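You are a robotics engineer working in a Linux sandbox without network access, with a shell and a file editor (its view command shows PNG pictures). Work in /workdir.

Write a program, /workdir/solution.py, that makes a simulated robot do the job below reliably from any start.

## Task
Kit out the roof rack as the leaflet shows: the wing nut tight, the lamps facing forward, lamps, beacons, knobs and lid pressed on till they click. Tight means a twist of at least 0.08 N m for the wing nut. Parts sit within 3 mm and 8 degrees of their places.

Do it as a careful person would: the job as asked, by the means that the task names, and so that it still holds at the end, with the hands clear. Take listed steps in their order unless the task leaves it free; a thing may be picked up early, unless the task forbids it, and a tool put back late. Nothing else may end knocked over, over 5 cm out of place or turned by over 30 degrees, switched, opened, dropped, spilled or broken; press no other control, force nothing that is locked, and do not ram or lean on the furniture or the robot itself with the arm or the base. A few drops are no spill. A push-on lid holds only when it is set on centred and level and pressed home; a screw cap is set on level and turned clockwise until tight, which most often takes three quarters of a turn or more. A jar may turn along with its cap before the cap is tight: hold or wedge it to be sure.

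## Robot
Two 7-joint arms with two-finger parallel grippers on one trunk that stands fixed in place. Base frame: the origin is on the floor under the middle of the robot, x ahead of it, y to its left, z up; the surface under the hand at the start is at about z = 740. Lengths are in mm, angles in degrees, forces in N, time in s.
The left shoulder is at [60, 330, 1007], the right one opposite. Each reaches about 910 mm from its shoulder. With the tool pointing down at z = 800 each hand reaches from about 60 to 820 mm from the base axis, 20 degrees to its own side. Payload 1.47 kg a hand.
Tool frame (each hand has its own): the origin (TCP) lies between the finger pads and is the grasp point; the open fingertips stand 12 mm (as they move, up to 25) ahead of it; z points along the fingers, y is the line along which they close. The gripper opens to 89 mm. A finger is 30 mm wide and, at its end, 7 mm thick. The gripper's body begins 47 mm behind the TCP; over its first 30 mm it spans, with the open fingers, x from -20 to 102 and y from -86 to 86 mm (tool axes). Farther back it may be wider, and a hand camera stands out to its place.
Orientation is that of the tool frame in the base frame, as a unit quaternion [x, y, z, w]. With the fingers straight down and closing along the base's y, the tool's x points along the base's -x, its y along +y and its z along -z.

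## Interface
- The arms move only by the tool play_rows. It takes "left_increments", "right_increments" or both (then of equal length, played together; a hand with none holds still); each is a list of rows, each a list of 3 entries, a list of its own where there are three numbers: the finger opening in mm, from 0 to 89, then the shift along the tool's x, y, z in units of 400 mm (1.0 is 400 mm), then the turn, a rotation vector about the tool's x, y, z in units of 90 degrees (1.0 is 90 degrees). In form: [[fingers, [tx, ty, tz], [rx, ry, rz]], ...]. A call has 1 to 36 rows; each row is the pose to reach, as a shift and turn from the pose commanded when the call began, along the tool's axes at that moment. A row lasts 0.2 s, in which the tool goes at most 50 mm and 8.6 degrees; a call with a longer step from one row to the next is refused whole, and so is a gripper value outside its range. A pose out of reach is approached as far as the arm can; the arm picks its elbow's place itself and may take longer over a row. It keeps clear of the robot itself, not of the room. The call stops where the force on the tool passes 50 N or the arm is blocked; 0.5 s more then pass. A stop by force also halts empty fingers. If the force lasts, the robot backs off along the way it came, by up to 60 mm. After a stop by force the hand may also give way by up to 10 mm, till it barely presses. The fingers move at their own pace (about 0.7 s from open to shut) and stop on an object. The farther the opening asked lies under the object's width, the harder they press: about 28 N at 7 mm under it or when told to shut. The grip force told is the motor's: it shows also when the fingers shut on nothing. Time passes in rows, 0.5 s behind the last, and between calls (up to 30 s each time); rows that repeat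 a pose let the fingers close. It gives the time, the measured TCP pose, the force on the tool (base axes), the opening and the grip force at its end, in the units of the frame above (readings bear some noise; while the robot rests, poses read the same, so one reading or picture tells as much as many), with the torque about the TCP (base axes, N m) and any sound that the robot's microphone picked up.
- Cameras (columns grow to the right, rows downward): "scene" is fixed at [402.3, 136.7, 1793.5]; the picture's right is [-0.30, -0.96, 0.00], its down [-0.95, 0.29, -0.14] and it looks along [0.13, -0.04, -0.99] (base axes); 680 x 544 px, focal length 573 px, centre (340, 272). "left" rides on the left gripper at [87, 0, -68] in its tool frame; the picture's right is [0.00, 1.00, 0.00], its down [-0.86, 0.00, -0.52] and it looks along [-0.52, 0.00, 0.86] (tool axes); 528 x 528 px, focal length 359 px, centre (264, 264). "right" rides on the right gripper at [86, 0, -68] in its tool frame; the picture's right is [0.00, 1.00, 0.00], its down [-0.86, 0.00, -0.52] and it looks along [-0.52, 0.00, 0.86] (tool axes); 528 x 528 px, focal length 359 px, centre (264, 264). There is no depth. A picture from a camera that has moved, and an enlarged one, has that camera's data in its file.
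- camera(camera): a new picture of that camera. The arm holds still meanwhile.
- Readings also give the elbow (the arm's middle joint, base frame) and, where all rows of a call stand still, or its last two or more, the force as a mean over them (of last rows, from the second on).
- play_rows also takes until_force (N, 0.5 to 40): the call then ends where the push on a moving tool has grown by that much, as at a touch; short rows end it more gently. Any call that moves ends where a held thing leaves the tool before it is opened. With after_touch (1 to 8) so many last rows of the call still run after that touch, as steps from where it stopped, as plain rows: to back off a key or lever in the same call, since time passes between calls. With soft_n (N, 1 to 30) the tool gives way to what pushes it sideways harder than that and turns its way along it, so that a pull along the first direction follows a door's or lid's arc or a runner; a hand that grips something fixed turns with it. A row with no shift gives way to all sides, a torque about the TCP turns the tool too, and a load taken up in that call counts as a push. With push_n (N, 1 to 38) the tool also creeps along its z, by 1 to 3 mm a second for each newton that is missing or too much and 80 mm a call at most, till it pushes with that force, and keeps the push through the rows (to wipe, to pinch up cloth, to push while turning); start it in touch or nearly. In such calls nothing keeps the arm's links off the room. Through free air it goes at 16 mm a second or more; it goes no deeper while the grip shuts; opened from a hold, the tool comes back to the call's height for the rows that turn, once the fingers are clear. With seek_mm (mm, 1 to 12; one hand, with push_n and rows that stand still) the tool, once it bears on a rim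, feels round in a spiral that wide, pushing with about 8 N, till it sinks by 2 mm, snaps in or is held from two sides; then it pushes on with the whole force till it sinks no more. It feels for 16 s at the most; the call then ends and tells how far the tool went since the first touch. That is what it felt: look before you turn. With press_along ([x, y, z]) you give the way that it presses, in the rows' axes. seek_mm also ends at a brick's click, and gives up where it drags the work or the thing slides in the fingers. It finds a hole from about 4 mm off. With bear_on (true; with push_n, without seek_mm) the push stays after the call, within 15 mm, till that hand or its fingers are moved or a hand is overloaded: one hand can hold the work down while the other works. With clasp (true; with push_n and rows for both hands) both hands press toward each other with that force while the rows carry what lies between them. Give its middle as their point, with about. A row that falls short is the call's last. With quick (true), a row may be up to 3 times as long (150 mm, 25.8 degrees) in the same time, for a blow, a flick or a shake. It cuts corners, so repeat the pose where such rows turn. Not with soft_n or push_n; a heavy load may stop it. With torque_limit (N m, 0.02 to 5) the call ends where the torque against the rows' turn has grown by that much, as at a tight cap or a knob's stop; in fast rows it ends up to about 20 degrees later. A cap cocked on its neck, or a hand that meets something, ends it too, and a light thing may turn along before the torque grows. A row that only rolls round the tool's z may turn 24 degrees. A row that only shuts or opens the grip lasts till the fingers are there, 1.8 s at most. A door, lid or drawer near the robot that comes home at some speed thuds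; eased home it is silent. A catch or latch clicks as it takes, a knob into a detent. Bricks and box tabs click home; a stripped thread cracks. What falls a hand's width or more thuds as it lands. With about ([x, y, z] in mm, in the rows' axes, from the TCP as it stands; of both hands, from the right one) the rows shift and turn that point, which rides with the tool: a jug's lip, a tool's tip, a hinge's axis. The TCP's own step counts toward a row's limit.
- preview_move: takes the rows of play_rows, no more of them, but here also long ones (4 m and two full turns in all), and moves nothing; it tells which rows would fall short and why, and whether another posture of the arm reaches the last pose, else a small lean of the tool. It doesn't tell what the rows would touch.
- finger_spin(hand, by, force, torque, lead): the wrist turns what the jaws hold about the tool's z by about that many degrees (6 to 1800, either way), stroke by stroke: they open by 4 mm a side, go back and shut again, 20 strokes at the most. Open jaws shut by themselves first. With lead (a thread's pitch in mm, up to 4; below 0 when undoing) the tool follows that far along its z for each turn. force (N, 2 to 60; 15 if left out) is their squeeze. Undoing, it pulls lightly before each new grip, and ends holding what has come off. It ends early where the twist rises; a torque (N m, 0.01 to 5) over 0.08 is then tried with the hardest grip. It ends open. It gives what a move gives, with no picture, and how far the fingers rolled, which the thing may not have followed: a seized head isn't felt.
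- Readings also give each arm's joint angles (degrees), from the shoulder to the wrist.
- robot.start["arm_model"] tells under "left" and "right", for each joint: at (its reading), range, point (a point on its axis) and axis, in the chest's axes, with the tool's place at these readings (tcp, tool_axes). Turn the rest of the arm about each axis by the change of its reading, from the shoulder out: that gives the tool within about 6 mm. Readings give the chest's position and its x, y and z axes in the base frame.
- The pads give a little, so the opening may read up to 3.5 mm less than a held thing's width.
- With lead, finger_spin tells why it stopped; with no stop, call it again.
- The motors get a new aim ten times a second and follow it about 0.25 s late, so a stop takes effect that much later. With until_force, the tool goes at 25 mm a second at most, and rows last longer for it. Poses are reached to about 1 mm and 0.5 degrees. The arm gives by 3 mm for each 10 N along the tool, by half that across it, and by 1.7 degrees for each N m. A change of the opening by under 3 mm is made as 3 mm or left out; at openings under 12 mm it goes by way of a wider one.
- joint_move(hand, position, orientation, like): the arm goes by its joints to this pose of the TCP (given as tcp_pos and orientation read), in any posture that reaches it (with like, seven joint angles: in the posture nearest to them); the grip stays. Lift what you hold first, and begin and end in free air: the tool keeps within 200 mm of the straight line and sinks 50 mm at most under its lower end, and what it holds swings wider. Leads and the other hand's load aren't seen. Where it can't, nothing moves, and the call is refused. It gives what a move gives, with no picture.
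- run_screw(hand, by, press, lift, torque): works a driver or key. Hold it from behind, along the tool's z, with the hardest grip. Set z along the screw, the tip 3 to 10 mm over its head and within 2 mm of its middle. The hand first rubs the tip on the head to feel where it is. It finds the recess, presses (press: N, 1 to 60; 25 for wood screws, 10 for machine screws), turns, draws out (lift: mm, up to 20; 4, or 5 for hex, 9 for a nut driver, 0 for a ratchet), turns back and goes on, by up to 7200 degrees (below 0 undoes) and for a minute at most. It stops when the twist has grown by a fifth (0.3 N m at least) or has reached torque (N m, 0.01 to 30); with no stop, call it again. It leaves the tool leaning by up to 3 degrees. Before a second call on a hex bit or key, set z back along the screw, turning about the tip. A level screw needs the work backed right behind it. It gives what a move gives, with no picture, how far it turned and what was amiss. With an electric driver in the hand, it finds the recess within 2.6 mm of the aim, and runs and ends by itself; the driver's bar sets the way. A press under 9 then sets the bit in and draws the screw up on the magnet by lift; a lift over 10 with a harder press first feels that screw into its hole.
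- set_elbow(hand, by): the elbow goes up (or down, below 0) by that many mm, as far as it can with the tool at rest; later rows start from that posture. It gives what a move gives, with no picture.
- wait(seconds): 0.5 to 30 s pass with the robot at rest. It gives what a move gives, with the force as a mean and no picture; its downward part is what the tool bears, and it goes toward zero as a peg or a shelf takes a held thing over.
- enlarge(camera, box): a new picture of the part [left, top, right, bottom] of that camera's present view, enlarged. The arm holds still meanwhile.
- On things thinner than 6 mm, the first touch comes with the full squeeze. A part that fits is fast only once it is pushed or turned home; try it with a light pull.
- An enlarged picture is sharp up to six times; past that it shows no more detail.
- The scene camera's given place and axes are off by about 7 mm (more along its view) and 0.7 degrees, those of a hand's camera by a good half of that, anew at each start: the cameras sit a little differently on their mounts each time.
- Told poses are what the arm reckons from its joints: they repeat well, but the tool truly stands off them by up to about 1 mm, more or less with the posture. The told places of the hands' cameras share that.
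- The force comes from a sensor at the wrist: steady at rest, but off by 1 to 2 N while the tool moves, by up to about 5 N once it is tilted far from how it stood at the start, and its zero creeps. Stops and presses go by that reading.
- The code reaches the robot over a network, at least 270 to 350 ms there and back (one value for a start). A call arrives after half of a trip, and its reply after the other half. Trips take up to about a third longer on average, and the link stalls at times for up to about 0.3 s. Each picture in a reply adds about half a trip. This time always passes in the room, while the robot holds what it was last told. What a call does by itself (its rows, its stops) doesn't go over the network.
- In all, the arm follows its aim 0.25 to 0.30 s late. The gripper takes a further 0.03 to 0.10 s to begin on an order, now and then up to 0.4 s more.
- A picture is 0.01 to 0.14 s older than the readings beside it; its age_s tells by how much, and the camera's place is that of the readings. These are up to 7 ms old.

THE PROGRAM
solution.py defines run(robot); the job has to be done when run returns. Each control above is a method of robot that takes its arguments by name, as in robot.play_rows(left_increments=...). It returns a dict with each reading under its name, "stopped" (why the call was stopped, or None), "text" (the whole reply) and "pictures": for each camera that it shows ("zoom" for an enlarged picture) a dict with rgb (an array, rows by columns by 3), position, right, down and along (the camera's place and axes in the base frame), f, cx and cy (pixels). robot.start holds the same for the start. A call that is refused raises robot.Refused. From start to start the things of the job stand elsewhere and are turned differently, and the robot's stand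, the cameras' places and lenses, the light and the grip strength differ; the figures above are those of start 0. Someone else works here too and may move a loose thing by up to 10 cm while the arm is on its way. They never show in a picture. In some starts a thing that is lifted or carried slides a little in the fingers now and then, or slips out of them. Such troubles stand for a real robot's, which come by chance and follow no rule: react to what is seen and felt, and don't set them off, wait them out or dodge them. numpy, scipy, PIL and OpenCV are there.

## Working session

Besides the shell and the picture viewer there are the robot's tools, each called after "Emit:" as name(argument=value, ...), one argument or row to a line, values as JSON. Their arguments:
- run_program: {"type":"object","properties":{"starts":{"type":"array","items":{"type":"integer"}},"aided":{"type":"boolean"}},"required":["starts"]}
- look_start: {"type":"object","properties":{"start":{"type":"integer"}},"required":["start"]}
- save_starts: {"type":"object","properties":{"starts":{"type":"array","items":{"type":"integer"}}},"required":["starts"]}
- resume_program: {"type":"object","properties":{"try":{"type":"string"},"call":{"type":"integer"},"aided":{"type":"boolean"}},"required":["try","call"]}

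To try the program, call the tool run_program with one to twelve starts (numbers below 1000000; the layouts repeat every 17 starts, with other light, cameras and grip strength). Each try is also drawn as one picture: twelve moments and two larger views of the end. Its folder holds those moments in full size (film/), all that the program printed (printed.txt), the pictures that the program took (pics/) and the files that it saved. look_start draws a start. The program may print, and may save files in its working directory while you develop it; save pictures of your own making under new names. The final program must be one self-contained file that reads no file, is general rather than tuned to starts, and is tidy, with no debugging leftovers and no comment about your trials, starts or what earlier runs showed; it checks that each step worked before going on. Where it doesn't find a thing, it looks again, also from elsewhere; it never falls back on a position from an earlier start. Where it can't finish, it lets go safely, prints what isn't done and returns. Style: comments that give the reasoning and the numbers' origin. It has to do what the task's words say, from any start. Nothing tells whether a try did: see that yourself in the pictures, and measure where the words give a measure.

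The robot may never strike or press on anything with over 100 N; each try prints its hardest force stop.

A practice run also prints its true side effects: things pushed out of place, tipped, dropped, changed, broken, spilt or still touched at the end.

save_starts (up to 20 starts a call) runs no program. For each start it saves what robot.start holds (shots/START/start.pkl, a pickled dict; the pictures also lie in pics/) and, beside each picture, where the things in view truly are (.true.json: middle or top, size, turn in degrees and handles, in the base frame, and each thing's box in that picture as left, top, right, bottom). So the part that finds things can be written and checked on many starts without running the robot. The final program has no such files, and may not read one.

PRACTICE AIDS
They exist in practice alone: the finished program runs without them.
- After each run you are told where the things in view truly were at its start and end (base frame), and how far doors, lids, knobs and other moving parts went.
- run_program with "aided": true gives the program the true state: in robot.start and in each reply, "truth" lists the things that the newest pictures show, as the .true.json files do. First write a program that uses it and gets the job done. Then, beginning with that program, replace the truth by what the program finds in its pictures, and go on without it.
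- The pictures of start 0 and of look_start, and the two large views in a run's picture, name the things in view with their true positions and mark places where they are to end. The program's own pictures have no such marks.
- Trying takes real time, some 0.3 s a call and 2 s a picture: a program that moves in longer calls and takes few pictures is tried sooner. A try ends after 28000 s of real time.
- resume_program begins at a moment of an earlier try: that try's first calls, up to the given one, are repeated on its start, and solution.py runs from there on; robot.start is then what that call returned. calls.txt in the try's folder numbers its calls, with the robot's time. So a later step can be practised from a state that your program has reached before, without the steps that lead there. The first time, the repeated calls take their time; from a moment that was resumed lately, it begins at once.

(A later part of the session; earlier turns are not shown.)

```bash
cd /workdir; sed -n 1,420p dev/final.py
```

```text
"""Kits out the model roof rack as the leaflet shows.

The parts fit with under a millimetre of play, and the cameras' told places are off by several.
So each hand first learns where its camera sits, from its own fingers and from the rack. Parts are
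found by their colours, and then a model of each is fitted to the edges in two close pictures.

Each step of the leaflet is a loop: look at the part, do what it needs next, and look again. A part
that lies on its side is stood up on the board, one in a corner is got out of it, and one that
stands is carried to the rack and let down by feel. The wing nut is turned till the wrist feels
the twist, and push fits are pressed till they are heard to click. A step counts as done only
when the part is then seen in its place, so whatever slips or is moved is simply taken up again.
"""
import collections
import contextlib
import functools
import itertools
import re

import cv2
import numpy as np
from scipy import ndimage
from scipy.spatial import ConvexHull, QhullError
from scipy.spatial.transform import Rotation, Slerp

# ---------------------------------------------------------------------------------------------
# Poses: 4 x 4 matrices, lengths in mm, angles in degrees unless said otherwise.
# ---------------------------------------------------------------------------------------------

X, Y, Z = np.eye(3)


def unit(v):
    return v / np.linalg.norm(v, axis=-1, keepdims=True)


def pose(R=np.eye(3), p=(0, 0, 0)):
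    T = np.eye(4)
    T[:3, :3], T[:3, 3] = R, p
    return T


def poses(R, p):
    T = np.tile(np.eye(4), (len(p), 1, 1))
    T[:, :3, :3], T[:, :3, 3] = R, p
    return T


def shift(x, y=None, z=None):
    return pose(p=x if y is None else (x, y, z))


def turn(axis, degrees):
    return pose(Rotation.from_rotvec(unit(np.asarray(axis, float)) * degrees, degrees=True).as_matrix())


def nudge(step):
    """The pose of a small step: a shift in mm, then a rotation vector in degrees."""
    return pose(Rotation.from_rotvec(step[3:], degrees=True).as_matrix(), step[:3])


def inverse(T):
    return pose(T[:3, :3].T, -T[:3, :3].T @ T[:3, 3])


def moved(T, points):
    return points @ T[:3, :3].T + T[:3, 3]


def rotation_vector(T):
    return Rotation.from_matrix(T[..., :3, :3]).as_rotvec(degrees=True)


def angle_between(a, b):
    return np.degrees(np.arccos(np.clip(np.sum(unit(a) * unit(b), -1), -1, 1)))


def swing(a, b):
    """The shortest turn that takes direction a to direction b."""
    axis = np.cross(a, b)
    if np.linalg.norm(axis) < 1e-9:
        axis = np.cross(a, X if abs(unit(a)[0]) < 0.9 else Y)
    return turn(axis, angle_between(a, b))


def yaw_of(T):
    return np.degrees(np.arctan2(T[1, 0] - T[0, 1], T[0, 0] + T[1, 1]))


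def level_pose(T, height=None):
    """The pose without its tilt, at its own height or at that one."""
    return shift(*T[:2, 3], T[2, 3] if height is None else height) @ turn(Z, yaw_of(T))


def raised(T, height):
    return shift(0, 0, height) @ T


def about(point, T):
    return shift(point) @ T @ shift(-np.asarray(point))


# ---------------------------------------------------------------------------------------------
# Shapes: unions of convex pieces, each given by its corners.
# ---------------------------------------------------------------------------------------------

def box(xs, ys, zs):
    return np.array(list(itertools.product(xs, ys, zs)), float)


def circle(radius, z, at=(0, 0), n=32):
    a = np.arange(n) * 2 * np.pi / n
    return np.stack([at[0] + radius * np.cos(a), at[1] + radius * np.sin(a), np.full(n, z)], 1)


def lathe(profile, at=(0, 0), n=32):
    """A round piece from its (radius, height) profile."""
    return np.vstack([circle(r, z, at, n) for r, z in profile])


def rounded(length, width, radius, z, at=(0, 0)):
    """The outline of a rectangle with round corners."""
    a = np.radians([q * 90 + s for q in range(4) for s in (0, 22.5, 45, 67.5, 90)])
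    sx, sy = np.repeat([1, -1, -1, 1], 5), np.repeat([1, 1, -1, -1], 5)
    return np.stack([at[0] + sx * (length / 2 - radius) + radius * np.cos(a),
                     at[1] + sy * (width / 2 - radius) + radius * np.sin(a), np.full(20, z)], 1)


def hull_planes(pieces):
    """The bounding planes of each piece, as rows of an outward normal and an offset."""
    equations = [ConvexHull(piece).equations for piece in pieces]
    return [e[np.unique(e.round(4), axis=0, return_index=True)[1]] for e in equations]


def hidden(planes, points, eye, margin):
    """Which points the pieces with these planes, grown by the margin, hide from the eye."""
    result = np.zeros(len(points), bool)
    for e in planes:
        here, there = points @ e[:, :3].T + (e[:, 3] - margin), e[:, :3] @ eye + (e[:, 3] - margin)
        near = np.nonzero(~(here[:, there > 0] > 0).any(1))[0]
        here = here[near]
        cross = here / np.where(here == there, 1e-9, here - there)
        result[near] |= np.where(here > 0, cross, 0).max(1) < np.where(there > 0, cross, 1).min(1)
    return result


class Shape:
    """Convex pieces, plus closed level outlines on their faces (holes, hollows, colour borders).

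    All edges are cut into samples. A sample shows in a picture where one of its two faces
    looks toward the camera and the other away, or where both show and meet at a sharp angle.
    """

    def __init__(self, pieces, outlines=(), spacing=1.5):
        self.pieces = pieces
        self.corners = np.vstack(pieces)
        self.planes = hull_planes(pieces)
        self.starts = np.cumsum([0] + [len(piece) for piece in pieces])
        self.centres = np.array([piece.mean(0) for piece in pieces])
        ends, faces, first = [], [], 0
        for piece in pieces:
            hull = ConvexHull(piece)
            normals = hull.equations[:, :3]
            for f, k in zip(*np.nonzero(hull.neighbors > np.arange(len(normals))[:, None])):
                g = hull.neighbors[f, k]
                if normals[f] @ normals[g] < 0.9999:
                    ends.append(np.delete(hull.simplices[f], k) + first)
                    faces.append([normals[f], normals[g]])
            first += len(piece)
        solid = len(ends)
        for line, normal in outlines:
            for k in range(len(line)):
                ends.append([first + k, first + (k + 1) % len(line)])
                faces.append([normal, normal])
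            first += len(line)
        nodes = np.vstack([self.corners] + [line for line, _ in outlines])
        ends, faces = np.array(ends), np.array(faces, float)
        span = nodes[ends[:, 1]] - nodes[ends[:, 0]]
        length = np.linalg.norm(span, axis=1)
        count = np.ceil(length / spacing).astype(int)
        edge = np.repeat(np.arange(len(ends)), count)
        share = np.concatenate([(np.arange(n) + 0.5) / n for n in count])
        points = nodes[ends[edge, 0]] + share[:, None] * span[edge]
        sharp = (np.sum(faces[:, 0] * faces[:, 1], 1) < np.cos(np.radians(28))) | (np.arange(len(ends)) >= solid)
        # An edge that lies inside another piece, or flush with it, does not show.
        keep = (self.depth(points + 0.05 * unit(faces[edge].sum(1))) > 0) | (edge >= solid)
        edge = edge[keep]
        self.points, self.faces, self.sharp = points[keep], faces[edge], sharp[edge]
        self.along, self.weight = unit(span[edge]), (length / count / spacing)[edge]
        self.middle = (self.corners.min(0) + self.corners.max(0)) / 2
        self.radius = np.linalg.norm(self.corners - self.middle, axis=1).max()

    def drop(self, unwanted):
        """Leaves out the samples of edges that the real thing does not have."""
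        for name in 'points', 'faces', 'sharp', 'along', 'weight':
            setattr(self, name, getattr(self, name)[~unwanted])

    def depth(self, points):
        """Roughly how far the points lie outside the shape; below zero inside."""
        return np.min([(points @ e[:, :3].T + e[:, 3]).max(1) for e in self.planes], 0)

    def showing(self, eye):
        """The samples that show from the eye."""
        facing = np.einsum('nij,nj->ni', self.faces, unit(eye - self.points))
        rim = facing[:, 0] * facing[:, 1] < 0
        index = np.nonzero(rim | (self.sharp & (facing.min(1) > 0.15)))[0]
        return index[~hidden(self.planes, self.points[index], eye, -0.08)]


# ---------------------------------------------------------------------------------------------
# The hand, in the tool frame. Sizes are measured from pictures of it.
# ---------------------------------------------------------------------------------------------

def fingertip(gap):
    """How far the fingertips stand ahead of the TCP: they swing on links 55 mm long."""
    return -29.9 + np.sqrt(55 ** 2 - (gap / 2 - 9) ** 2)


def finger_poses(gap):
    return [shift(0, side * gap / 2, fingertip(gap)) @ turn(Z, 90 - 90 * side) for side in (1, -1)]


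def slab(width, top, tip, radius, ys):
    return np.vstack([rounded(width, tip - top, radius, y, (0, (top + tip) / 2))[:, [0, 2, 1]] for y in ys])


# Pad, plate and rib of one finger, from the middle of the pad's lower edge.
FINGER = Shape([slab(29.2, -38, -1.3, 2.7, (0.1, 2.1)), slab(31.8, -42, 0, 4, (2.1, 7)),
                slab(15.6, -45, -8.8, 4.6, (7, 14))], spacing=1)
FINGER.drop(FINGER.points[:, 2] < -30)

# The hand camera as the robot tells it: picture's right, down and along, and its place.
MOUNT = shift(86.5, 0, -68) @ turn(Y, -31.16) @ turn(Z, 90)


def jaw_pieces(gap):
    """Both fingers and the links that carry them, as plain blocks."""
    half, tip = gap / 2, fingertip(gap)
    pivots = [(20, -76), (35, -91), (half + 11, tip - 46), (half + 26, tip - 61)]
    links = np.array([(x, y + 8 * np.cos(a), z + 8 * np.sin(a)) for x in (-19, 19) for y, z in pivots
                      for a in np.arange(8) * np.pi / 4])
    jaw = [box((-15, 15), (half, half + 7), (tip - 42, tip)),
           box((-8, 8), (half + 7, half + 14), (tip - 45, tip - 8)), links]
    return jaw + [piece * [1, -1, 1] for piece in jaw]


# The gripper's body and flange, the box on its back, the camera and its bracket.
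BODY_PIECES = [np.vstack([box((-22, 22), (-52, 52), [-47]), box((-38, 38), (-53, 53), (-150, -185))]),
               box((-57, -30), (-18, 18), (-119, -82)),
               moved(shift(92, 0, -83) @ turn(Y, -31), box((-14, 14), (-14, 14), (-14, 14))),
               box((30, 100), (-14, 14), (-125, -90))]


# ---------------------------------------------------------------------------------------------
# The rack and what stands fixed round it, measured from pictures. The rack's frame lies in the
# middle of its deck: x from the lamp bar to the beacon posts, y to the left of that.
# ---------------------------------------------------------------------------------------------

TABLE, BOARD, BAR = -30, -21, 13


def pin(at, radius, foot, top):
    return lathe([(radius, foot), (radius, top - 0.7), (radius - 0.7, top)], at, 16)


def frame(at, length, width, height):
    """Four walls, 2.9 mm thick, round a hollow."""
    (x, y), a, b = at, length / 2, width / 2
    return ([box((x - a - 2.9, x + a + 2.9), (y + s * b, y + s * (b + 2.9)), (0, height)) for s in (1, -1)]
            + [box((x + s * a, x + s * (a + 2.9)), (y - b, y + b), (0, height)) for s in (1, -1)])


def rail(start, end):
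    section = moved(swing(Z, np.subtract(end, start)), circle(2.2, 0, n=16))
    return np.vstack([section + start, section + end])


STUD, COOLER_FRAME, BIG_RING, SMALL_RING = (58, 27), (-32, 42), (-32, -18), (-32, -58)
LADDER_PINS, POSTS = [(17, -52), (89, -52)], [(118, 68), (118, -68)]
CAN_FRAMES, LAMP_PINS = [(-86, y) for y in (50, 0, -50)], [(-128, y) for y in (57, 19, -19, -57)]

RACK = Shape([pin(STUD, 2.9, 0, 41), box((-134.8, -121.3), (-81.7, 81.7), (0, BAR)),
              lathe([(17.5, 0), (17.5, 9)], BIG_RING), lathe([(10.9, 0), (10.9, 9)], SMALL_RING),
              rail((-120, 82, 11.3), (124, 82, 11.3)), rail((-120, -82, 11.3), (124, -82, 11.3)),
              rail((129.2, -72, 11.3), (129.2, 72, 11.3))]
             + [box((x - 5.9, x + 5.9), (y - 11.9, y + 11.9), (0, 7)) for x, y in LADDER_PINS]
             + [pin(at, 2.45, 7, 27) for at in LADDER_PINS]
             + [lathe([(6.8, 0), (6.8, 13)], at) for at in POSTS] + [pin(at, 2.3, 13, 19.3) for at in POSTS]
             + [pin(at, 2.45, BAR, 20) for at in LAMP_PINS]
             + frame(COOLER_FRAME, 37.1, 55.2, 6.2)
             + [wall for at in CAN_FRAMES for wall in frame(at, 18.15, 36.25, 7)],
             [(circle(15, 9, BIG_RING), Z), (circle(8.4, 9, SMALL_RING), Z)], spacing=2.5)

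# The deck, the ladders' two trestles and the five spare pins in the board.
DECK = box((-135, 133), (-85, 85), (BOARD, 0))
FIXTURES = ([box((x - 3.4, x + 3.4), (187, 303), (BOARD, BOARD + 10)) for x in (-45.3, -89)]
            + [pin(at, 2.5, BOARD, BOARD + 9) for at in
               [(-122, -130), (-122, -182), (-122, -232), (-122, -283), (120, 150)]])
BOARD_X, BOARD_Y, TABLE_FRONT, TABLE_SIDE = (-171.5, 157.5), (-304.5, 304.5), -211, 333

# The things on the next tables are not looked at, so the hands keep out of these blocks.
NEXT_DOOR = [box(xs, (side * 415, side * 630), (TABLE, TABLE + height))
             for side in (1, -1) for xs, height in (((-200, 400), 45), ((150, 400), 320))]

# The leaflet on its foot, from the middle of its lower edge. It leans back by 25 to 33 degrees
# and is 420 mm wide; this block holds all of that.
LEAFLET = np.array([(x, y, z) for y in (-222, 222) for x, z in ((-3, 0), (140, 315), (200, 315), (200, 0))], float)


# ---------------------------------------------------------------------------------------------
# The loose parts, measured from pictures. Each stands on z = 0 as it will on the rack.
# ---------------------------------------------------------------------------------------------

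# A hold: the direction that the fingers close along, the part's width there, the patch that the
# pads bear on (ranges of x, y and z, midway between them), and whether it is firm enough for mounting.
Hold = collections.namedtuple('Hold', 'closing width xs ys zs firm', defaults=[True])
NIL = (0, 0)


class Kind:
    """A kind of part.

    pieces: (colour, corners), the colour that marks the part first; 'pale' is for small grey or
    white pieces, which show poorly in the shade. fold: in how many turns about its z it looks
    the same, 0 for any. rests: which of its directions can point up when it lies still.
    rock: by how many degrees it may lean when it is let go and still fall on its foot, about
    half its tipping angle. rolls: whether it can lie on any side."""

    def __init__(self, name, pieces, fold, rests, holds, rock=0, rolls=False, outlines=()):
        self.name, self.fold, self.rests, self.holds, self.rock, self.rolls = name, fold, rests, holds, rock, rolls
        self.colours = [colour for colour, _ in pieces]
        self.shape = Shape([corners for _, corners in pieces], outlines, spacing=1.0)
        self.height = self.shape.corners[:, 2].max()

    def rest_near(self, up):
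        rests = self.rests + [rest * [-1, -1, 1] for rest in self.rests if self.fold == 2]
        return min(rests + [unit(up * [1, 1, 0] + 1e-6 * X)] * self.rolls, key=lambda rest: angle_between(rest, up))


def block(length, width, foot, top, radius, steps):
    """A block with all its edges rounded, in so many steps."""
    a = np.linspace(0, np.pi / 2, steps + 1)
    return np.vstack([rounded(length - 2 * inset, width - 2 * inset, max(2.6 - inset, 0.2), z)
                      for inset, rise in radius * (1 - np.stack([np.cos(a), np.sin(a)], 1))
                      for z in (foot + rise, top - rise)])


def jerry_can(colour):
    handles = np.array([(x, y, z) for x, z in ((-16, 40), (-13.6, 46.7), (3.1, 46.7), (5.3, 40)) for y in (-6, 6)])
    can = Kind(colour + ' can', [(colour, block(35, 17, 0, 40.2, 2.4, 2)), (colour, handles),
                                 ('pale', lathe([(4.1, 40.2), (4.1, 45.7)], (11.4, 0), 16))],
               1, [Z, Y, -Y, X, -X],
               [Hold(Y, 17, (-14, 14), NIL, (3, 37)), Hold(X, 35, NIL, (-6, 6), (3, 37)),
                Hold(Z, 46.7, (-12, 2), (-5, 5), (23.4, 23.4), False)], rock=8)
    # The three thin handles have no outline that a block could match.
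    can.shape.drop((can.shape.points[:, 2] > 40.1) & (can.shape.points[:, 0] < 6))
    return can


def lamp_head(profile):
    return moved(shift(0, 0, 21) @ turn(Y, 90), lathe(profile))


WING = np.array([(x, y, z) for x, z in ((5.8, 2.3), (14.9, 6.9), (15.9, 15.7), (9.2, 15.7), (5.1, 8.5))
                 for y in (-2, 2)])

WHEEL = Kind('wheel', [('black', lathe([(43, 0), (43, 30)], n=48)), ('pale', lathe([(24.6, 29), (24.6, 30.2)], n=48))],
             0, [Z], [Hold(Y, 84, NIL, NIL, (2, 29))], outlines=[(circle(r, 30.3), Z) for r in (7.2, 3.3)])
NUT = Kind('wing nut', [('yellow', lathe([(7, 0), (7, 8.3)])), ('yellow', WING), ('yellow', WING * [-1, 1, 1])],
           2, [Z, Y, -Z, np.array([0, 0.853, -0.521])],
           [Hold(Y, 14, NIL, NIL, (1, 8.2)), Hold(X, 31.8, NIL, (-2, 2), (7.5, 15.7), False),
            Hold(Z, 15.7, (-13, 13), (-2, 2), (7.9, 7.9), False)], rock=22,
           outlines=[(circle(4.1, 0), -Z), (circle(3.3, 8.3), Z)])
LADDER = Kind('sand ladder', [('orange', box((-52, 52), (-14.8, 14.8), (0, 6)))],
              2, [Z], [Hold(Y, 30, (-12, 12), NIL, (0.5, 6))], outlines=[(circle(3.3, 6, (x, 0), 16), Z) for x in (-36, 36)])
KNOB = Kind('knob', [('black', lathe([(6.8, 0), (7, 0.7), (7, 11.3), (6.2, 12.1)]))],
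            0, [Z, -Z, X], [Hold(Y, 14, NIL, NIL, (0.5, 11.3)), Hold(Z, 12.1, (-5, 5), (-5, 5), (6, 6), False)],
            rock=25, rolls=True, outlines=[(circle(3.6, 0), -Z)])
BEACON = Kind('beacon', [('orange', lathe([(7.5, 9), (7.5, 17), (6, 21), (2.5, 22)])), ('black', lathe([(8, 0), (8, 9)]))],
              0, [Z, X], [Hold(Y, 15.5, NIL, NIL, (1, 17)), Hold(Z, 22, (-2, 2), (-2, 2), (11, 11), False)],
              rock=18, rolls=True)
COOLER = Kind('cooler', [('teal', np.vstack([rounded(54, 36, 4, z) for z in (1, 26)]))],
              2, [Z, -Z, X, Y], [Hold(Y, 36, (-22, 22), NIL, (3, 26)), Hold(X, 54, NIL, (-13, 13), (3, 26))], rock=15,
              outlines=[(rounded(47.8, 29.8, 0.3, 26), Z)])
LID = Kind('lid', [('white', block(54.9, 37.1, 4, 11.3, 1.3, 4)), ('white', box((-23.5, 23.5), (-14.5, 14.5), (0, 4)))],
           2, [Z, -Z], [Hold(Y, 37, (-22, 22), NIL, (5, 10.5)), Hold(X, 55, NIL, (-13, 13), (5, 10.5))])
EXTINGUISHER = Kind('extinguisher', [('red', lathe([(7.6, 25.3), (7.6, 31.5), (2.7, 38)])),
                                     ('red', lathe([(7.6, 0.5), (7.6, 14.3)])),
                                     ('pale', lathe([(7.6, 14.3), (7.6, 25.3)])),
                                     ('pale', lathe([(2.6, 38), (2.6, 42.8)], n=16)),
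                                     ('black', box((-3, 7), (-1.5, 1.5), (42.8, 45.2)))],
                    1, [Z, X, -X, Y, -Y],
                    [Hold(turn(Z, yaw)[:3, 0], 15, NIL, NIL, (2, 31)) for yaw in range(0, 180, 15)], rock=7, rolls=True)
BOTTLE = Kind('gas bottle', [('yellow', lathe([(14, 0.5), (14, 30.7), (11, 37.5), (7, 40)])),
                             ('yellow', lathe([(8, 40), (8, 47)]))],
              0, [Z, X], [Hold(Y, 27.5, NIL, NIL, (2, 30)), Hold(Z, 46.5, (-6, 6), (-6, 6), (23.7, 23.7), False)],
              rock=14, rolls=True, outlines=[(circle(5.4, 47), Z)])
CANS = [jerry_can(colour) for colour in ('red', 'green', 'blue')]
# The lamp's lens looks along its -x.
LAMP = Kind('lamp', [('black', lamp_head([(11, -6), (10, 4), (5, 8)])), ('black', lathe([(6, 0), (6, 10.1)])),
                     ('pale', lamp_head([(9.9, -6), (9.9, -6.5), (9.4, -7), (0.5, -8)]))],
            1, [X, Z, -X, Y, -Y],
            [Hold(X, 16, NIL, (-4, 4), (17, 25)), Hold(Y, 21.5, (-6, 4), NIL, (21, 21), False),
             Hold(Z, 32, (-6, 4), NIL, (16, 16), False)], rock=6, outlines=[(circle(3.5, 0), -Z)])
LAMP.shape.drop(LAMP.shape.points[:, 0] < -7.05)

# What the kit holds, the big and plainly coloured things first: that is the order of searching.
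KIT = ([WHEEL, COOLER, LID, LADDER, LADDER] + CANS
       + [BOTTLE, EXTINGUISHER, BEACON, BEACON, NUT] + [LAMP] * 4 + [KNOB] * 2)


# ---------------------------------------------------------------------------------------------
# Pictures, and fitting shapes to their edges.
# ---------------------------------------------------------------------------------------------

class Lens:
    """What has been learnt about one hand's camera: its true place on the hand, its grey, and
    the shift that makes this arm's reckoning agree with the other's."""

    def __init__(self):
        self.mount, self.grey, self.offset = MOUNT, np.full(3, 110.0), np.zeros(3)
```

```bash
cd /workdir; sed -n 420,850p dev/final.py
```

```text
        self.mount, self.grey, self.offset = MOUNT, np.full(3, 110.0), np.zeros(3)


class View:
    """One picture of a hand camera."""

    def __init__(self, picture, lens, gap, load=None):
        axes = Rotation.from_matrix(np.array([picture[k] for k in ('right', 'down', 'along')]).T)
        self.told = pose(axes.as_matrix(), picture['position']) @ inverse(MOUNT)
        self.rgb, self.lens, self.gap, self.load = picture['rgb'], lens, gap, load
        self.f, self.centre = picture['f'], np.array([picture['cx'], picture['cy']])
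        self.size = np.array(self.rgb.shape[1::-1])
        self.smooth = cv2.GaussianBlur(self.rgb.astype('f4'), (0, 0), 0.6)
        self.jaws = hull_planes(jaw_pieces(gap))
        self.scores = None

    @property
    def tool(self):
        return shift(self.lens.offset) @ self.told

    @property
    def pose(self):
        return self.tool @ self.lens.mount

    def project(self, points):
        """Pixels of points that are given in the camera's frame."""
        return self.centre + self.f * points[..., :2] / np.maximum(points[..., 2:], 1)

    def pixels(self, points):
        return self.project(moved(inverse(self.pose), points))

    def behind_jaws(self, points):
        """Which points, given in the camera's frame, the fingers hide."""
        return hidden(self.jaws, moved(self.lens.mount, points), self.lens.mount[:3, 3], 1.0)

    def edges(self, shape, T, reach, veiled):
        """Searches across each edge sample of a shape, posed in the camera's frame, for the
        three strongest edges within reach (mm). An edge counts in full from a contrast of
        5 % a pixel on, so that a hard shadow cannot outweigh the faint edge of a dark thing."""
        index = shape.showing(inverse(T)[:3, 3])
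        points = moved(T, shape.points[index])
        scale = self.f / np.maximum(points[:, 2], 1)
        uv = self.project(points)
        tangent = self.project(moved(T, shape.points[index] + shape.along[index])) - uv
        keep = (uv > 3).all(1) & (uv < self.size - 3).all(1) & (np.linalg.norm(tangent, axis=1) > 0.3 * scale)
        keep[keep] = ~veiled(points[keep])
        if not keep.any():
            return None
        index, uv, scale, tangent = index[keep], uv[keep], scale[keep], unit(tangent[keep])
        normal = tangent[:, ::-1] * [1, -1]
        span = reach * np.median(scale) + 2
        step = max(0.5, span / 24)
        across = np.arange(-np.ceil(span / step), np.ceil(span / step) + 1) * step
        profile = 0
        for along in -1.5, -0.5, 0.5, 1.5:
            at = (uv + along * max(1, step) * tangent - 0.5)[:, None] + across[:, None] * normal[:, None]
            profile = profile + cv2.remap(self.smooth, at.astype('f4'), None, cv2.INTER_LINEAR,
                                          borderMode=cv2.BORDER_REPLICATE) / 4
        slope = np.linalg.norm(ndimage.gaussian_filter1d(profile, 1.3, 1, 1, mode='nearest'), axis=2)
        light = ndimage.uniform_filter1d(profile.mean(2), 9, 1, mode='nearest')[:, 1:-1]
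        a, b, c = slope[:, :-2], slope[:, 1:-1], slope[:, 2:]
        contrast = np.where((b > a) & (b >= c), b / (light + 20), 0)
        peak = across[1:-1] + step / 2 * (a - c) / np.minimum(a - 2 * b + c, -1e-6)
        best = np.argsort(-contrast, 1)[:, :3]
        contrast = np.take_along_axis(contrast, best, 1)
        return dict(index=index, uv=uv, normal=normal / scale[:, None], scale=scale,
                    offset=np.take_along_axis(peak, best, 1) / scale[:, None],
                    strength=np.minimum(contrast / 0.05, 1) * (contrast > 0.008), weight=shape.weight[index])


def fit_edges(sights, place, spread, reaches, slide=False):
    """Finds the numbers x for which shapes, posed by place(x), lie on the edges in their pictures.

    A sight is (view, shape, veiled), and place(x) gives each shape's pose in its camera's frame.
    spread says how far each number is likely to lie from zero; reaches, how far to search in
    each round (mm). With slide, the first round begins with the best of a grid of the first
    three numbers. Returns x, the edge samples found and those sought, a sum for each sight."""
    x, prior = np.zeros(len(spread)), 1 / np.square(spread)
    for reach in reaches:
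        poses = place(x)
        nudged = [place(x + 0.02 * e) for e in np.eye(len(x))]
        rows = []
        for k, (view, shape, veiled) in enumerate(sights):
            found = view.edges(shape, poses[k], reach, veiled)
            if found is not None:
                stack = np.array([T[k] for T in nudged])
                points = shape.points[found['index']] @ stack[:, :3, :3].transpose(0, 2, 1) + stack[:, None, :3, 3]
                rate = np.sum((view.project(points) - found['uv']) * found['normal'], 2).T / 0.02
                rows.append([rate, found['offset'], found['strength'], found['weight'], found['scale'],
                             np.full(len(rate), k)])
        if not rows:
            return x, np.zeros(len(sights)), np.zeros(len(sights))
        rate, offset, strength, weight, scale, owner = map(np.concatenate, zip(*rows))
        blur = 0.7 / scale[:, None]

        def match(change, width):
            trust = strength * np.exp(-0.5 * np.square((offset - (rate @ change)[:, None]) / np.maximum(width, blur)))
            pick = np.arange(len(trust)), trust.argmax(1)
            return offset[pick], trust[pick] * weight

        change, widest = np.zeros(len(x)), reach / 1.5
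        if slide:
            steps = np.linspace(-reach, reach, 9) * 0.85
            grid = np.pad(list(itertools.product(steps, steps, steps[::2])), ((0, 0), (0, len(x) - 3)))
            change = max(grid, key=lambda g: match(g, reach / 7)[1].sum())
            widest, slide = reach / 5, False
        for width in np.geomspace(widest, widest / 2.5, 5):
            target, trust = match(change, width)
            # Neighbouring samples err alike, so each is taken to be good to 0.4 mm plus its blur.
            firm = rate.T * trust / (0.4 ** 2 + blur[:, 0] ** 2)
            change = np.linalg.solve(firm @ rate + np.diag(prior), firm @ target - prior * x)
        x = x + change
    return x, np.bincount(owner, match(change, widest / 2)[1], len(sights)), np.bincount(owner, weight, len(sights))


def finger_sights(views):
    sights = [(view, FINGER, lambda points: np.zeros(len(points), bool)) for view in views for _ in range(2)]
    return sights, [T for view in views for T in finger_poses(view.gap)]


def find_fingers(views):
    """A first place of the camera on the hand, from the fingers in its pictures.
    The task puts the camera's error at about 4 mm and 0.4 degrees."""
    sights, fingers = finger_sights(views)
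    x, _, _ = fit_edges(sights, lambda x: [inverse(MOUNT @ nudge(x)) @ T for T in fingers],
                        [4] * 3 + [0.3] * 3, (8, 1.5, 0.8), slide=True)
    return MOUNT @ nudge(x)


def fit_rack(views, veils, rack, spread, reaches, slide=False):
    """Fits the rack's pose alone. Returns it, the edge samples found and those sought."""
    x, found, sought = fit_edges([(view, RACK, veil) for view, veil in zip(views, veils)],
                                 lambda x: [inverse(view.pose) @ rack @ nudge(x) for view in views], spread, reaches, slide)
    return rack @ nudge(x), found.sum(), sought.sum()


def deck_colour(views, rack):
    """The colour of the bare part of the deck."""
    points, colours = moved(rack, box(np.arange(5, 105, 5), np.arange(-30, 70, 5), [0])), []
    for view in views:
        uv = view.pixels(points).astype(int)
        seen = (uv >= 0).all(1) & (uv < view.size).all(1) & ~view.behind_jaws(moved(inverse(view.pose), points))
        colours.append(view.smooth[uv[seen, 1], uv[seen, 0]])
    return np.median(np.vstack(colours), 0)


def calibrate(views, rack_views, rack, height_spread):
    """Fits the camera's place on the hand and the rack's pose together. The fingers fix where the
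    camera sits; the rack, seen from several sides, fixes which way it looks. Each picture may be
    off by the arm's own error of about 0.5 mm. Returns both and the share of the rack's edges found."""
    sights, fingers = finger_sights(views)
    sights += [(view, RACK, view.behind_jaws) for view in rack_views]
    first = views[0].lens.mount

    def place(x):
        to_camera = inverse(first @ nudge(x[6:12]))
        return ([to_camera @ T for T in fingers]
                + [to_camera @ inverse(view.tool @ nudge(error)) @ rack @ nudge(x[:6])
                   for view, error in zip(rack_views, x[12:].reshape(-1, 6))])

    spread = [9, 9, height_spread, 0.15, 0.15, 3] + [3] * 3 + [0.5] * 3 + ([0.4] * 3 + [0.08] * 3) * len(rack_views)
    x, found, sought = fit_edges(sights, place, spread, (2, 1.2, 0.8, 0.6))
    n = len(fingers)
    return first @ nudge(x[6:12]), rack @ nudge(x[:6]), found[n:].sum() / max(sought[n:].sum(), 1)


# ---------------------------------------------------------------------------------------------
# The scene: where the rack, the leaflet and the parts are, and how high everything stands.
# ---------------------------------------------------------------------------------------------

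class Part:
    def __init__(self, kind):
        self.kind = kind
        self.pose = None      # None while it is not known, or in a hand
        self.left_at = None   # where it was last known to be
        self.doubted = False  # whether a passing look has missed it
        self.faint = -0.1     # the worst colour match that it has given without having been moved
        self.step = None      # the step for which it has been set on the rack
        self.place = None     # its pose in the rack's frame, once that step is done
        self.fast = False     # whether it has clicked home or been felt tight
        self.in_vain = False  # whether it has been pressed or turned to no effect
        self.misses = 0       # how often the fingers have missed it where it lies
        self.shoves = 0       # how often it has been pushed since it was last in a hand

    @property
    def middle(self):
        return moved(self.pose, self.kind.shape.middle)

    @property
    def top(self):
        return moved(self.pose, self.kind.shape.corners)[:, 2].max()

    def pieces(self):
        return [moved(self.pose, piece) for piece in self.kind.shape.pieces]


class Relief:
    """The height of the topmost surface over each square millimetre round the rack."""
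    HALF = 640

    def __init__(self, centre, heights):
        self.centre, self.heights = centre, heights

    def copy(self):
        return Relief(self.centre, self.heights.copy())

    def cells(self, points):
        return np.clip((points[..., :2] - self.centre + self.HALF + 0.5).astype(np.int32), 0, 2 * self.HALF - 1)

    def at(self, points):
        cells = self.cells(points)
        return self.heights[cells[..., 0], cells[..., 1]]

    def add(self, pieces):
        for piece, planes in zip(pieces, hull_planes(pieces)):
            cells = self.cells(piece)
            low, high = cells.min(0), cells.max(0) + 1
            inside = np.zeros(high - low, 'u1')
            cv2.fillConvexPoly(inside, cv2.convexHull(np.ascontiguousarray((cells - low)[:, ::-1])), 1)
            xy = np.argwhere(inside) + low
            roofs = planes[planes[:, 2] > 0.3]
            tops = -((xy + self.centre - self.HALF) @ roofs[:, :2].T + roofs[:, 3]) / roofs[:, 2]
            top = tops.min(1, initial=piece[:, 2].max())
            self.heights[tuple(xy.T)] = np.maximum(self.heights[tuple(xy.T)], top)
        return self

    def widened(self, radius):
        return Relief(self.centre, cv2.dilate(self.heights, disc(radius)))


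def disc(radius):
    n = int(np.ceil(radius))
    return (np.hypot(*np.mgrid[-n:n + 1, -n:n + 1]) <= radius + 0.3).astype('u1')


def colour_scores(rgb):
    """For each colour of the kit, how surely each pixel has it, from -1 to 1.

    rgb is taken relative to the deck's grey. In the log ratios red/green (a) and green/blue (b),
    board and table lie on the line from grey to (0.35, 0.7), in light and shade alike; the
    borders run midway between that line and the colours measured on the parts."""
    red, light, blue = np.moveaxis(np.log(rgb), -1, 0)
    a, b = red - light, light - blue
    tint, least = np.hypot(a, b), np.minimum
    margins = dict(red=least(a - 0.6, 0.55 * a - b),
                   orange=least(a - 0.5, b - 0.5 * a),
                   yellow=least(b - 0.6 - 0.5 * a, 0.65 - a),
                   green=least(-0.05 - a, b + 0.75 * a),
                   teal=least(-0.25 - a, least(-0.75 * a - b, b - 0.47 * a)),
                   blue=least(-0.2 - b, 0.47 * a - b),
                   black=least(-0.35 - light, np.maximum(0.3 - tint, least(-1.7 - light, 0.55 - tint))),
                   white=least(light + 0.3, 0.22 - tint))
    return {name: np.clip(margin / 0.1, -1, 1).astype('f4') for name, margin in margins.items()}, light


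def paint(canvas, outlines, value=1):
    """Fills the convex outline round each set of pixels."""
    for uv in outlines:
        corners = ((uv - 0.5) * 16).astype(np.int32)
        cv2.fillConvexPoly(canvas, cv2.convexHull(corners), value, shift=4)
    return canvas


def cover(view, pieces, grow=0):
    """The pixels that convex pieces, given in the base frame, take up in a picture."""
    outlines = []
    for piece in pieces:
        points = moved(inverse(view.pose), piece)
        front, back = points[points[:, 2] > 15], points[points[:, 2] <= 15]
        cuts = [a + (b - a) * (a[2] - 15) / (a[2] - b[2]) for a in front for b in back]
        if len(front):
            outlines.append(view.project(np.vstack([front] + cuts)))
    return cv2.dilate(paint(np.zeros(view.rgb.shape[:2], 'u1'), outlines), disc(grow)) > 0


def plan_view(views, maps, frame, xs, ys, height):
    """Lays the pictures' maps flat on a level plane: their sum there, and how many saw each point."""
    points = moved(frame, np.stack(np.broadcast_arrays(xs[:, None], ys[None], height), -1))
    total, count = 0, 0
    for view, values in zip(views, maps):
        at = (view.pixels(points) - 0.5).astype('f4')
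        seen = cv2.remap(values, at, None, cv2.INTER_LINEAR, borderValue=np.nan)
        total, count = total + np.nan_to_num(seen), count + ~np.isnan(seen)
    return total, count


def greyness(view):
    """1 where a picture is grey and -1 where it is wooden. The log ratio of red to blue is 0 to 0.25
    for grey, with the cameras' colour casts, and 0.6 to 1 for the wood."""
    grey = np.clip((0.42 - np.log((view.smooth[..., 0] + 4) / (view.smooth[..., 2] + 4))) / 0.15, -1, 1)
    return np.where(cover(view, [moved(view.tool, piece) for piece in jaw_pieces(view.gap)], 25), np.nan, grey)


def find_grey_on_wood(views, frame, xs, ys, height, pattern, yaws):
    """Where a pattern of grey (1) and wooden (-1) areas fits best: its pose, and the fit up to 1."""
    total, count = plan_view(views, [greyness(view) for view in views], frame, xs, ys, height)
    grey = (total / np.maximum(count, 1)).astype('f4')
    offsets = np.arange(-80, 81) * (xs[1] - xs[0])
    best = -1, None
    for yaw in yaws:
        local = moved(turn(Z, -yaw), np.stack(np.broadcast_arrays(offsets[:, None], offsets[None], 0), -1))
        signs = pattern(local[..., 0], local[..., 1])
        kernel = np.where(signs > 0, 0.5 / np.sum(signs > 0), 0) - np.where(signs < 0, 0.5 / np.sum(signs < 0), 0)
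        fit = cv2.filter2D(grey, -1, kernel.astype('f4'), borderType=cv2.BORDER_CONSTANT)
        i, j = np.unravel_index(fit.argmax(), fit.shape)
        if fit[i, j] > best[0]:
            best = fit[i, j], frame @ shift(xs[i], ys[j], height) @ turn(Z, yaw)
    return best[1], best[0]


def find_rack(views, table):
    """The rack is a grey oblong with the wooden board all round it. Returns its pose or None."""
    def pattern(x, y):
        beyond = np.maximum(np.abs(x) - 135, np.abs(y) - 85)
        return 1 * (beyond < 0) * (beyond > -30) - 1 * (beyond > 6) * (beyond < 36)

    rack, fit = find_grey_on_wood(views, np.eye(4), np.arange(250, 1000, 3.), np.arange(-450, 450, 3.),
                                  table - TABLE, pattern, np.arange(-30, 31, 3))
    return rack if fit > 0.5 else None


def find_leaflet(views, rack):
    """The leaflet's white lower edge meets the brown table behind the board."""
    def pattern(x, y):
        sheet = (x > 0) * (x < 14) * (np.abs(y) < 208)
        return 1 * sheet - 1 * (x > -14) * (x < 10) * (np.abs(y) < 236) * ((x < 0) | (np.abs(y) > 214))

    leaflet, fit = find_grey_on_wood(views, rack, np.arange(150, 320, 3.), np.arange(-330, 330, 3.), TABLE,
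                                     pattern, np.arange(-10, 11))
    if fit < 0.3:
        return None
    # Its ends show better higher up, in the plane of the sheet.
    ys = np.arange(-330, 330, 3.)
    total, count = plan_view(views, [greyness(view) for view in views], leaflet @ turn(Y, -61), np.arange(5, 90, 5.), ys, 0)
    grey = np.convolve(total.sum(0) / np.maximum(count.sum(0), 1), np.repeat([-1, 1, 0, 1, -1], [6, 6, 127, 6, 6]), 'same')
    return leaflet @ shift(0, ys[grey.argmax()], 0)


class Scene:
    """The station's frame is that of the rack as it stood at first. The rack itself is loose."""

    def __init__(self, rack, leaflet):
        self.station = rack
        self.table = rack[2, 3] + TABLE
        self.leaflet = [] if leaflet is None else [moved(leaflet, LEAFLET)]
        self.parts = [Part(kind) for kind in KIT]
        self.rack_doubted = False
        self.move_rack(rack)

    def move_rack(self, rack):
        self.rack = rack
        self.ground = Relief(self.station[:2, 3], np.full((2 * Relief.HALF,) * 2, self.table, 'f4'))
        self.ground.add(self.on_table([box(BOARD_X, BOARD_Y, (TABLE, BOARD))] + FIXTURES[:2]) + self.on_rack([DECK]))
        self.fixed = self.ground.copy().add(self.on_rack(RACK.pieces) + self.on_table(FIXTURES) + self.leaflet)
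        for part in self.parts:
            if part.place is not None:
                part.pose = rack @ part.place

    def on_table(self, pieces):
        return [moved(self.station, piece) for piece in pieces]

    def on_rack(self, pieces):
        return [moved(self.rack, piece) for piece in pieces]

    def others(self, part):
        return [other for other in self.parts if other is not part and other.pose is not None]

    def relief(self, without=None):
        return self.fixed.copy().add([piece for other in self.others(without) for piece in other.pieces()])

    def colours(self, view):
        """The colour scores of a picture, with nan where the background could pass for the colour."""
        if view.scores is None:
            scores, light = colour_scores((view.smooth + 4) / (view.lens.grey + 4))
            # Pixels to the millimetre, on the table in the middle of the picture.
            scale = view.f * max(-view.pose[2, 2], 0.5) / (view.pose[2, 3] - self.table)
            # A coloured face in deep shade looks black, which speaks neither for nor against its colour.
            shade = np.minimum(scores['black'], (-1.2 - light) * 4).clip(-1, 0)
            scores = {name: np.maximum(score, shade) for name, score in scores.items()}
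            # On the deck and the next tables all is grey: black is what is much darker than its
            # surroundings, and white what is brighter than the deck.
            deck = cover(view, self.on_rack([DECK[DECK[:, 2] == 0]]))
            pale = deck | cover(view, self.on_table([box((-900, 900), (s * TABLE_SIDE, s * 900), [TABLE]) for s in (1, -1)]))
            around = cv2.morphologyEx(light, cv2.MORPH_CLOSE, np.ones((int(17 * scale) * 2 + 1,) * 2))
            black = np.minimum(scores['black'], np.where(pale, np.maximum(around - 0.55, -1.2) - light, 1) * 6).clip(-1, 1)
            # The dark gaps between the tables are narrower than any part.
            gaps = cover(view, self.on_table([box((-300, 600), (s * (TABLE_SIDE - 6), s * (TABLE_SIDE + 6)), [TABLE])
                                             for s in (1, -1)]), 2)
            black = np.where(gaps, cv2.morphologyEx(black, cv2.MORPH_OPEN, disc(min(3.5 * scale, 20))), black)
            # The floor is dark, and so are the rack's sides and those fittings that no part covers.
            mounted = cover(view, [piece for part in self.others(None) if part.place is not None for piece in part.pieces()])
            floor = self.on_table([box((-900, TABLE_FRONT + 2), (-900, 900), [TABLE])])
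            dark = cover(view, floor + self.on_rack(RACK.pieces), 3)
            dark = (dark | cover(view, self.on_rack([DECK]), 4) & ~deck) & ~mounted
            # Blur eats a pixel of each black patch.
            scores['black'] = np.where(dark, np.nan, cv2.dilate(black.astype('f4'), disc(1.2)))
            bare = light[deck & ~dark & ~mounted]
            white = np.where(deck, min(np.median(bare) + 0.25, 0.4) if len(bare) else 0.4, 0.4)
            scores['white'] = np.minimum(scores['white'], np.where(dark | pale, (light - white).clip(0) * 8, 1))
            blind = cover(view, [moved(view.tool, p) for p in jaw_pieces(view.gap)] + self.leaflet, 4)
            view.scores = {name: np.where(blind, np.nan, score).astype('f4') for name, score in scores.items()}
        return view.scores

    def unclaimed(self, view, part, height):
        """The scores of a part's colours, with nan where a known other part shows. A part that is
        sought at that height may lie on top of mounted ones."""
        taken = cover(view, [piece for other in self.others(part) for piece in other.pieces()
                             if other.place is None or other.top > height + 2
                             or part.kind is not other.kind and part.kind.colours[0] in other.kind.colours], 4)
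        scores = dict(self.colours(view))
        scores['pale'] = scores['white'].clip(0) - 0.5 * scores[part.kind.colours[0]].clip(0)
        return {name: np.where(taken, np.nan, scores[name]) for name in set(part.kind.colours)}

    def veil(self, view, part=None):
        """A test of which points, in the camera's frame, the fingers or other parts hide."""
        pieces = [piece for other in self.others(part) for piece in other.pieces()]
        if view.load and view.load.part is not part:
            pieces += [moved(view.tool @ view.load.held, piece) for piece in view.load.part.kind.shape.pieces]
        planes = hull_planes(pieces)
        return lambda points: view.behind_jaws(points) | hidden(planes, moved(view.pose, points), view.pose[:3, 3], -0.3)

    def search(self, part, views, wrong=()):
        """Looks for a part all over the table. Returns the find, or None."""
        kind = part.kind
        xs, ys = np.arange(TABLE_FRONT - 10, 330, 2.), np.arange(-440, 440, 2.)
        heights = [TABLE + 8, BOARD + 8, BOARD + 20, 10, 24, 38]
        low, high = ([self.unclaimed(view, part, self.station[2, 3] + height)[kind.colours[0]].clip(0) for view in views]
                     for height in (heights[0], heights[-1]))
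        plans = [plan_view(views, high if height > 0 else low, self.station, xs, ys, height) for height in heights]
        heat = np.array([cv2.GaussianBlur(total / (count + 0.5), (0, 0), min(kind.shape.radius, kind.holds[0].width) / 4)
                         for total, count in plans])
```

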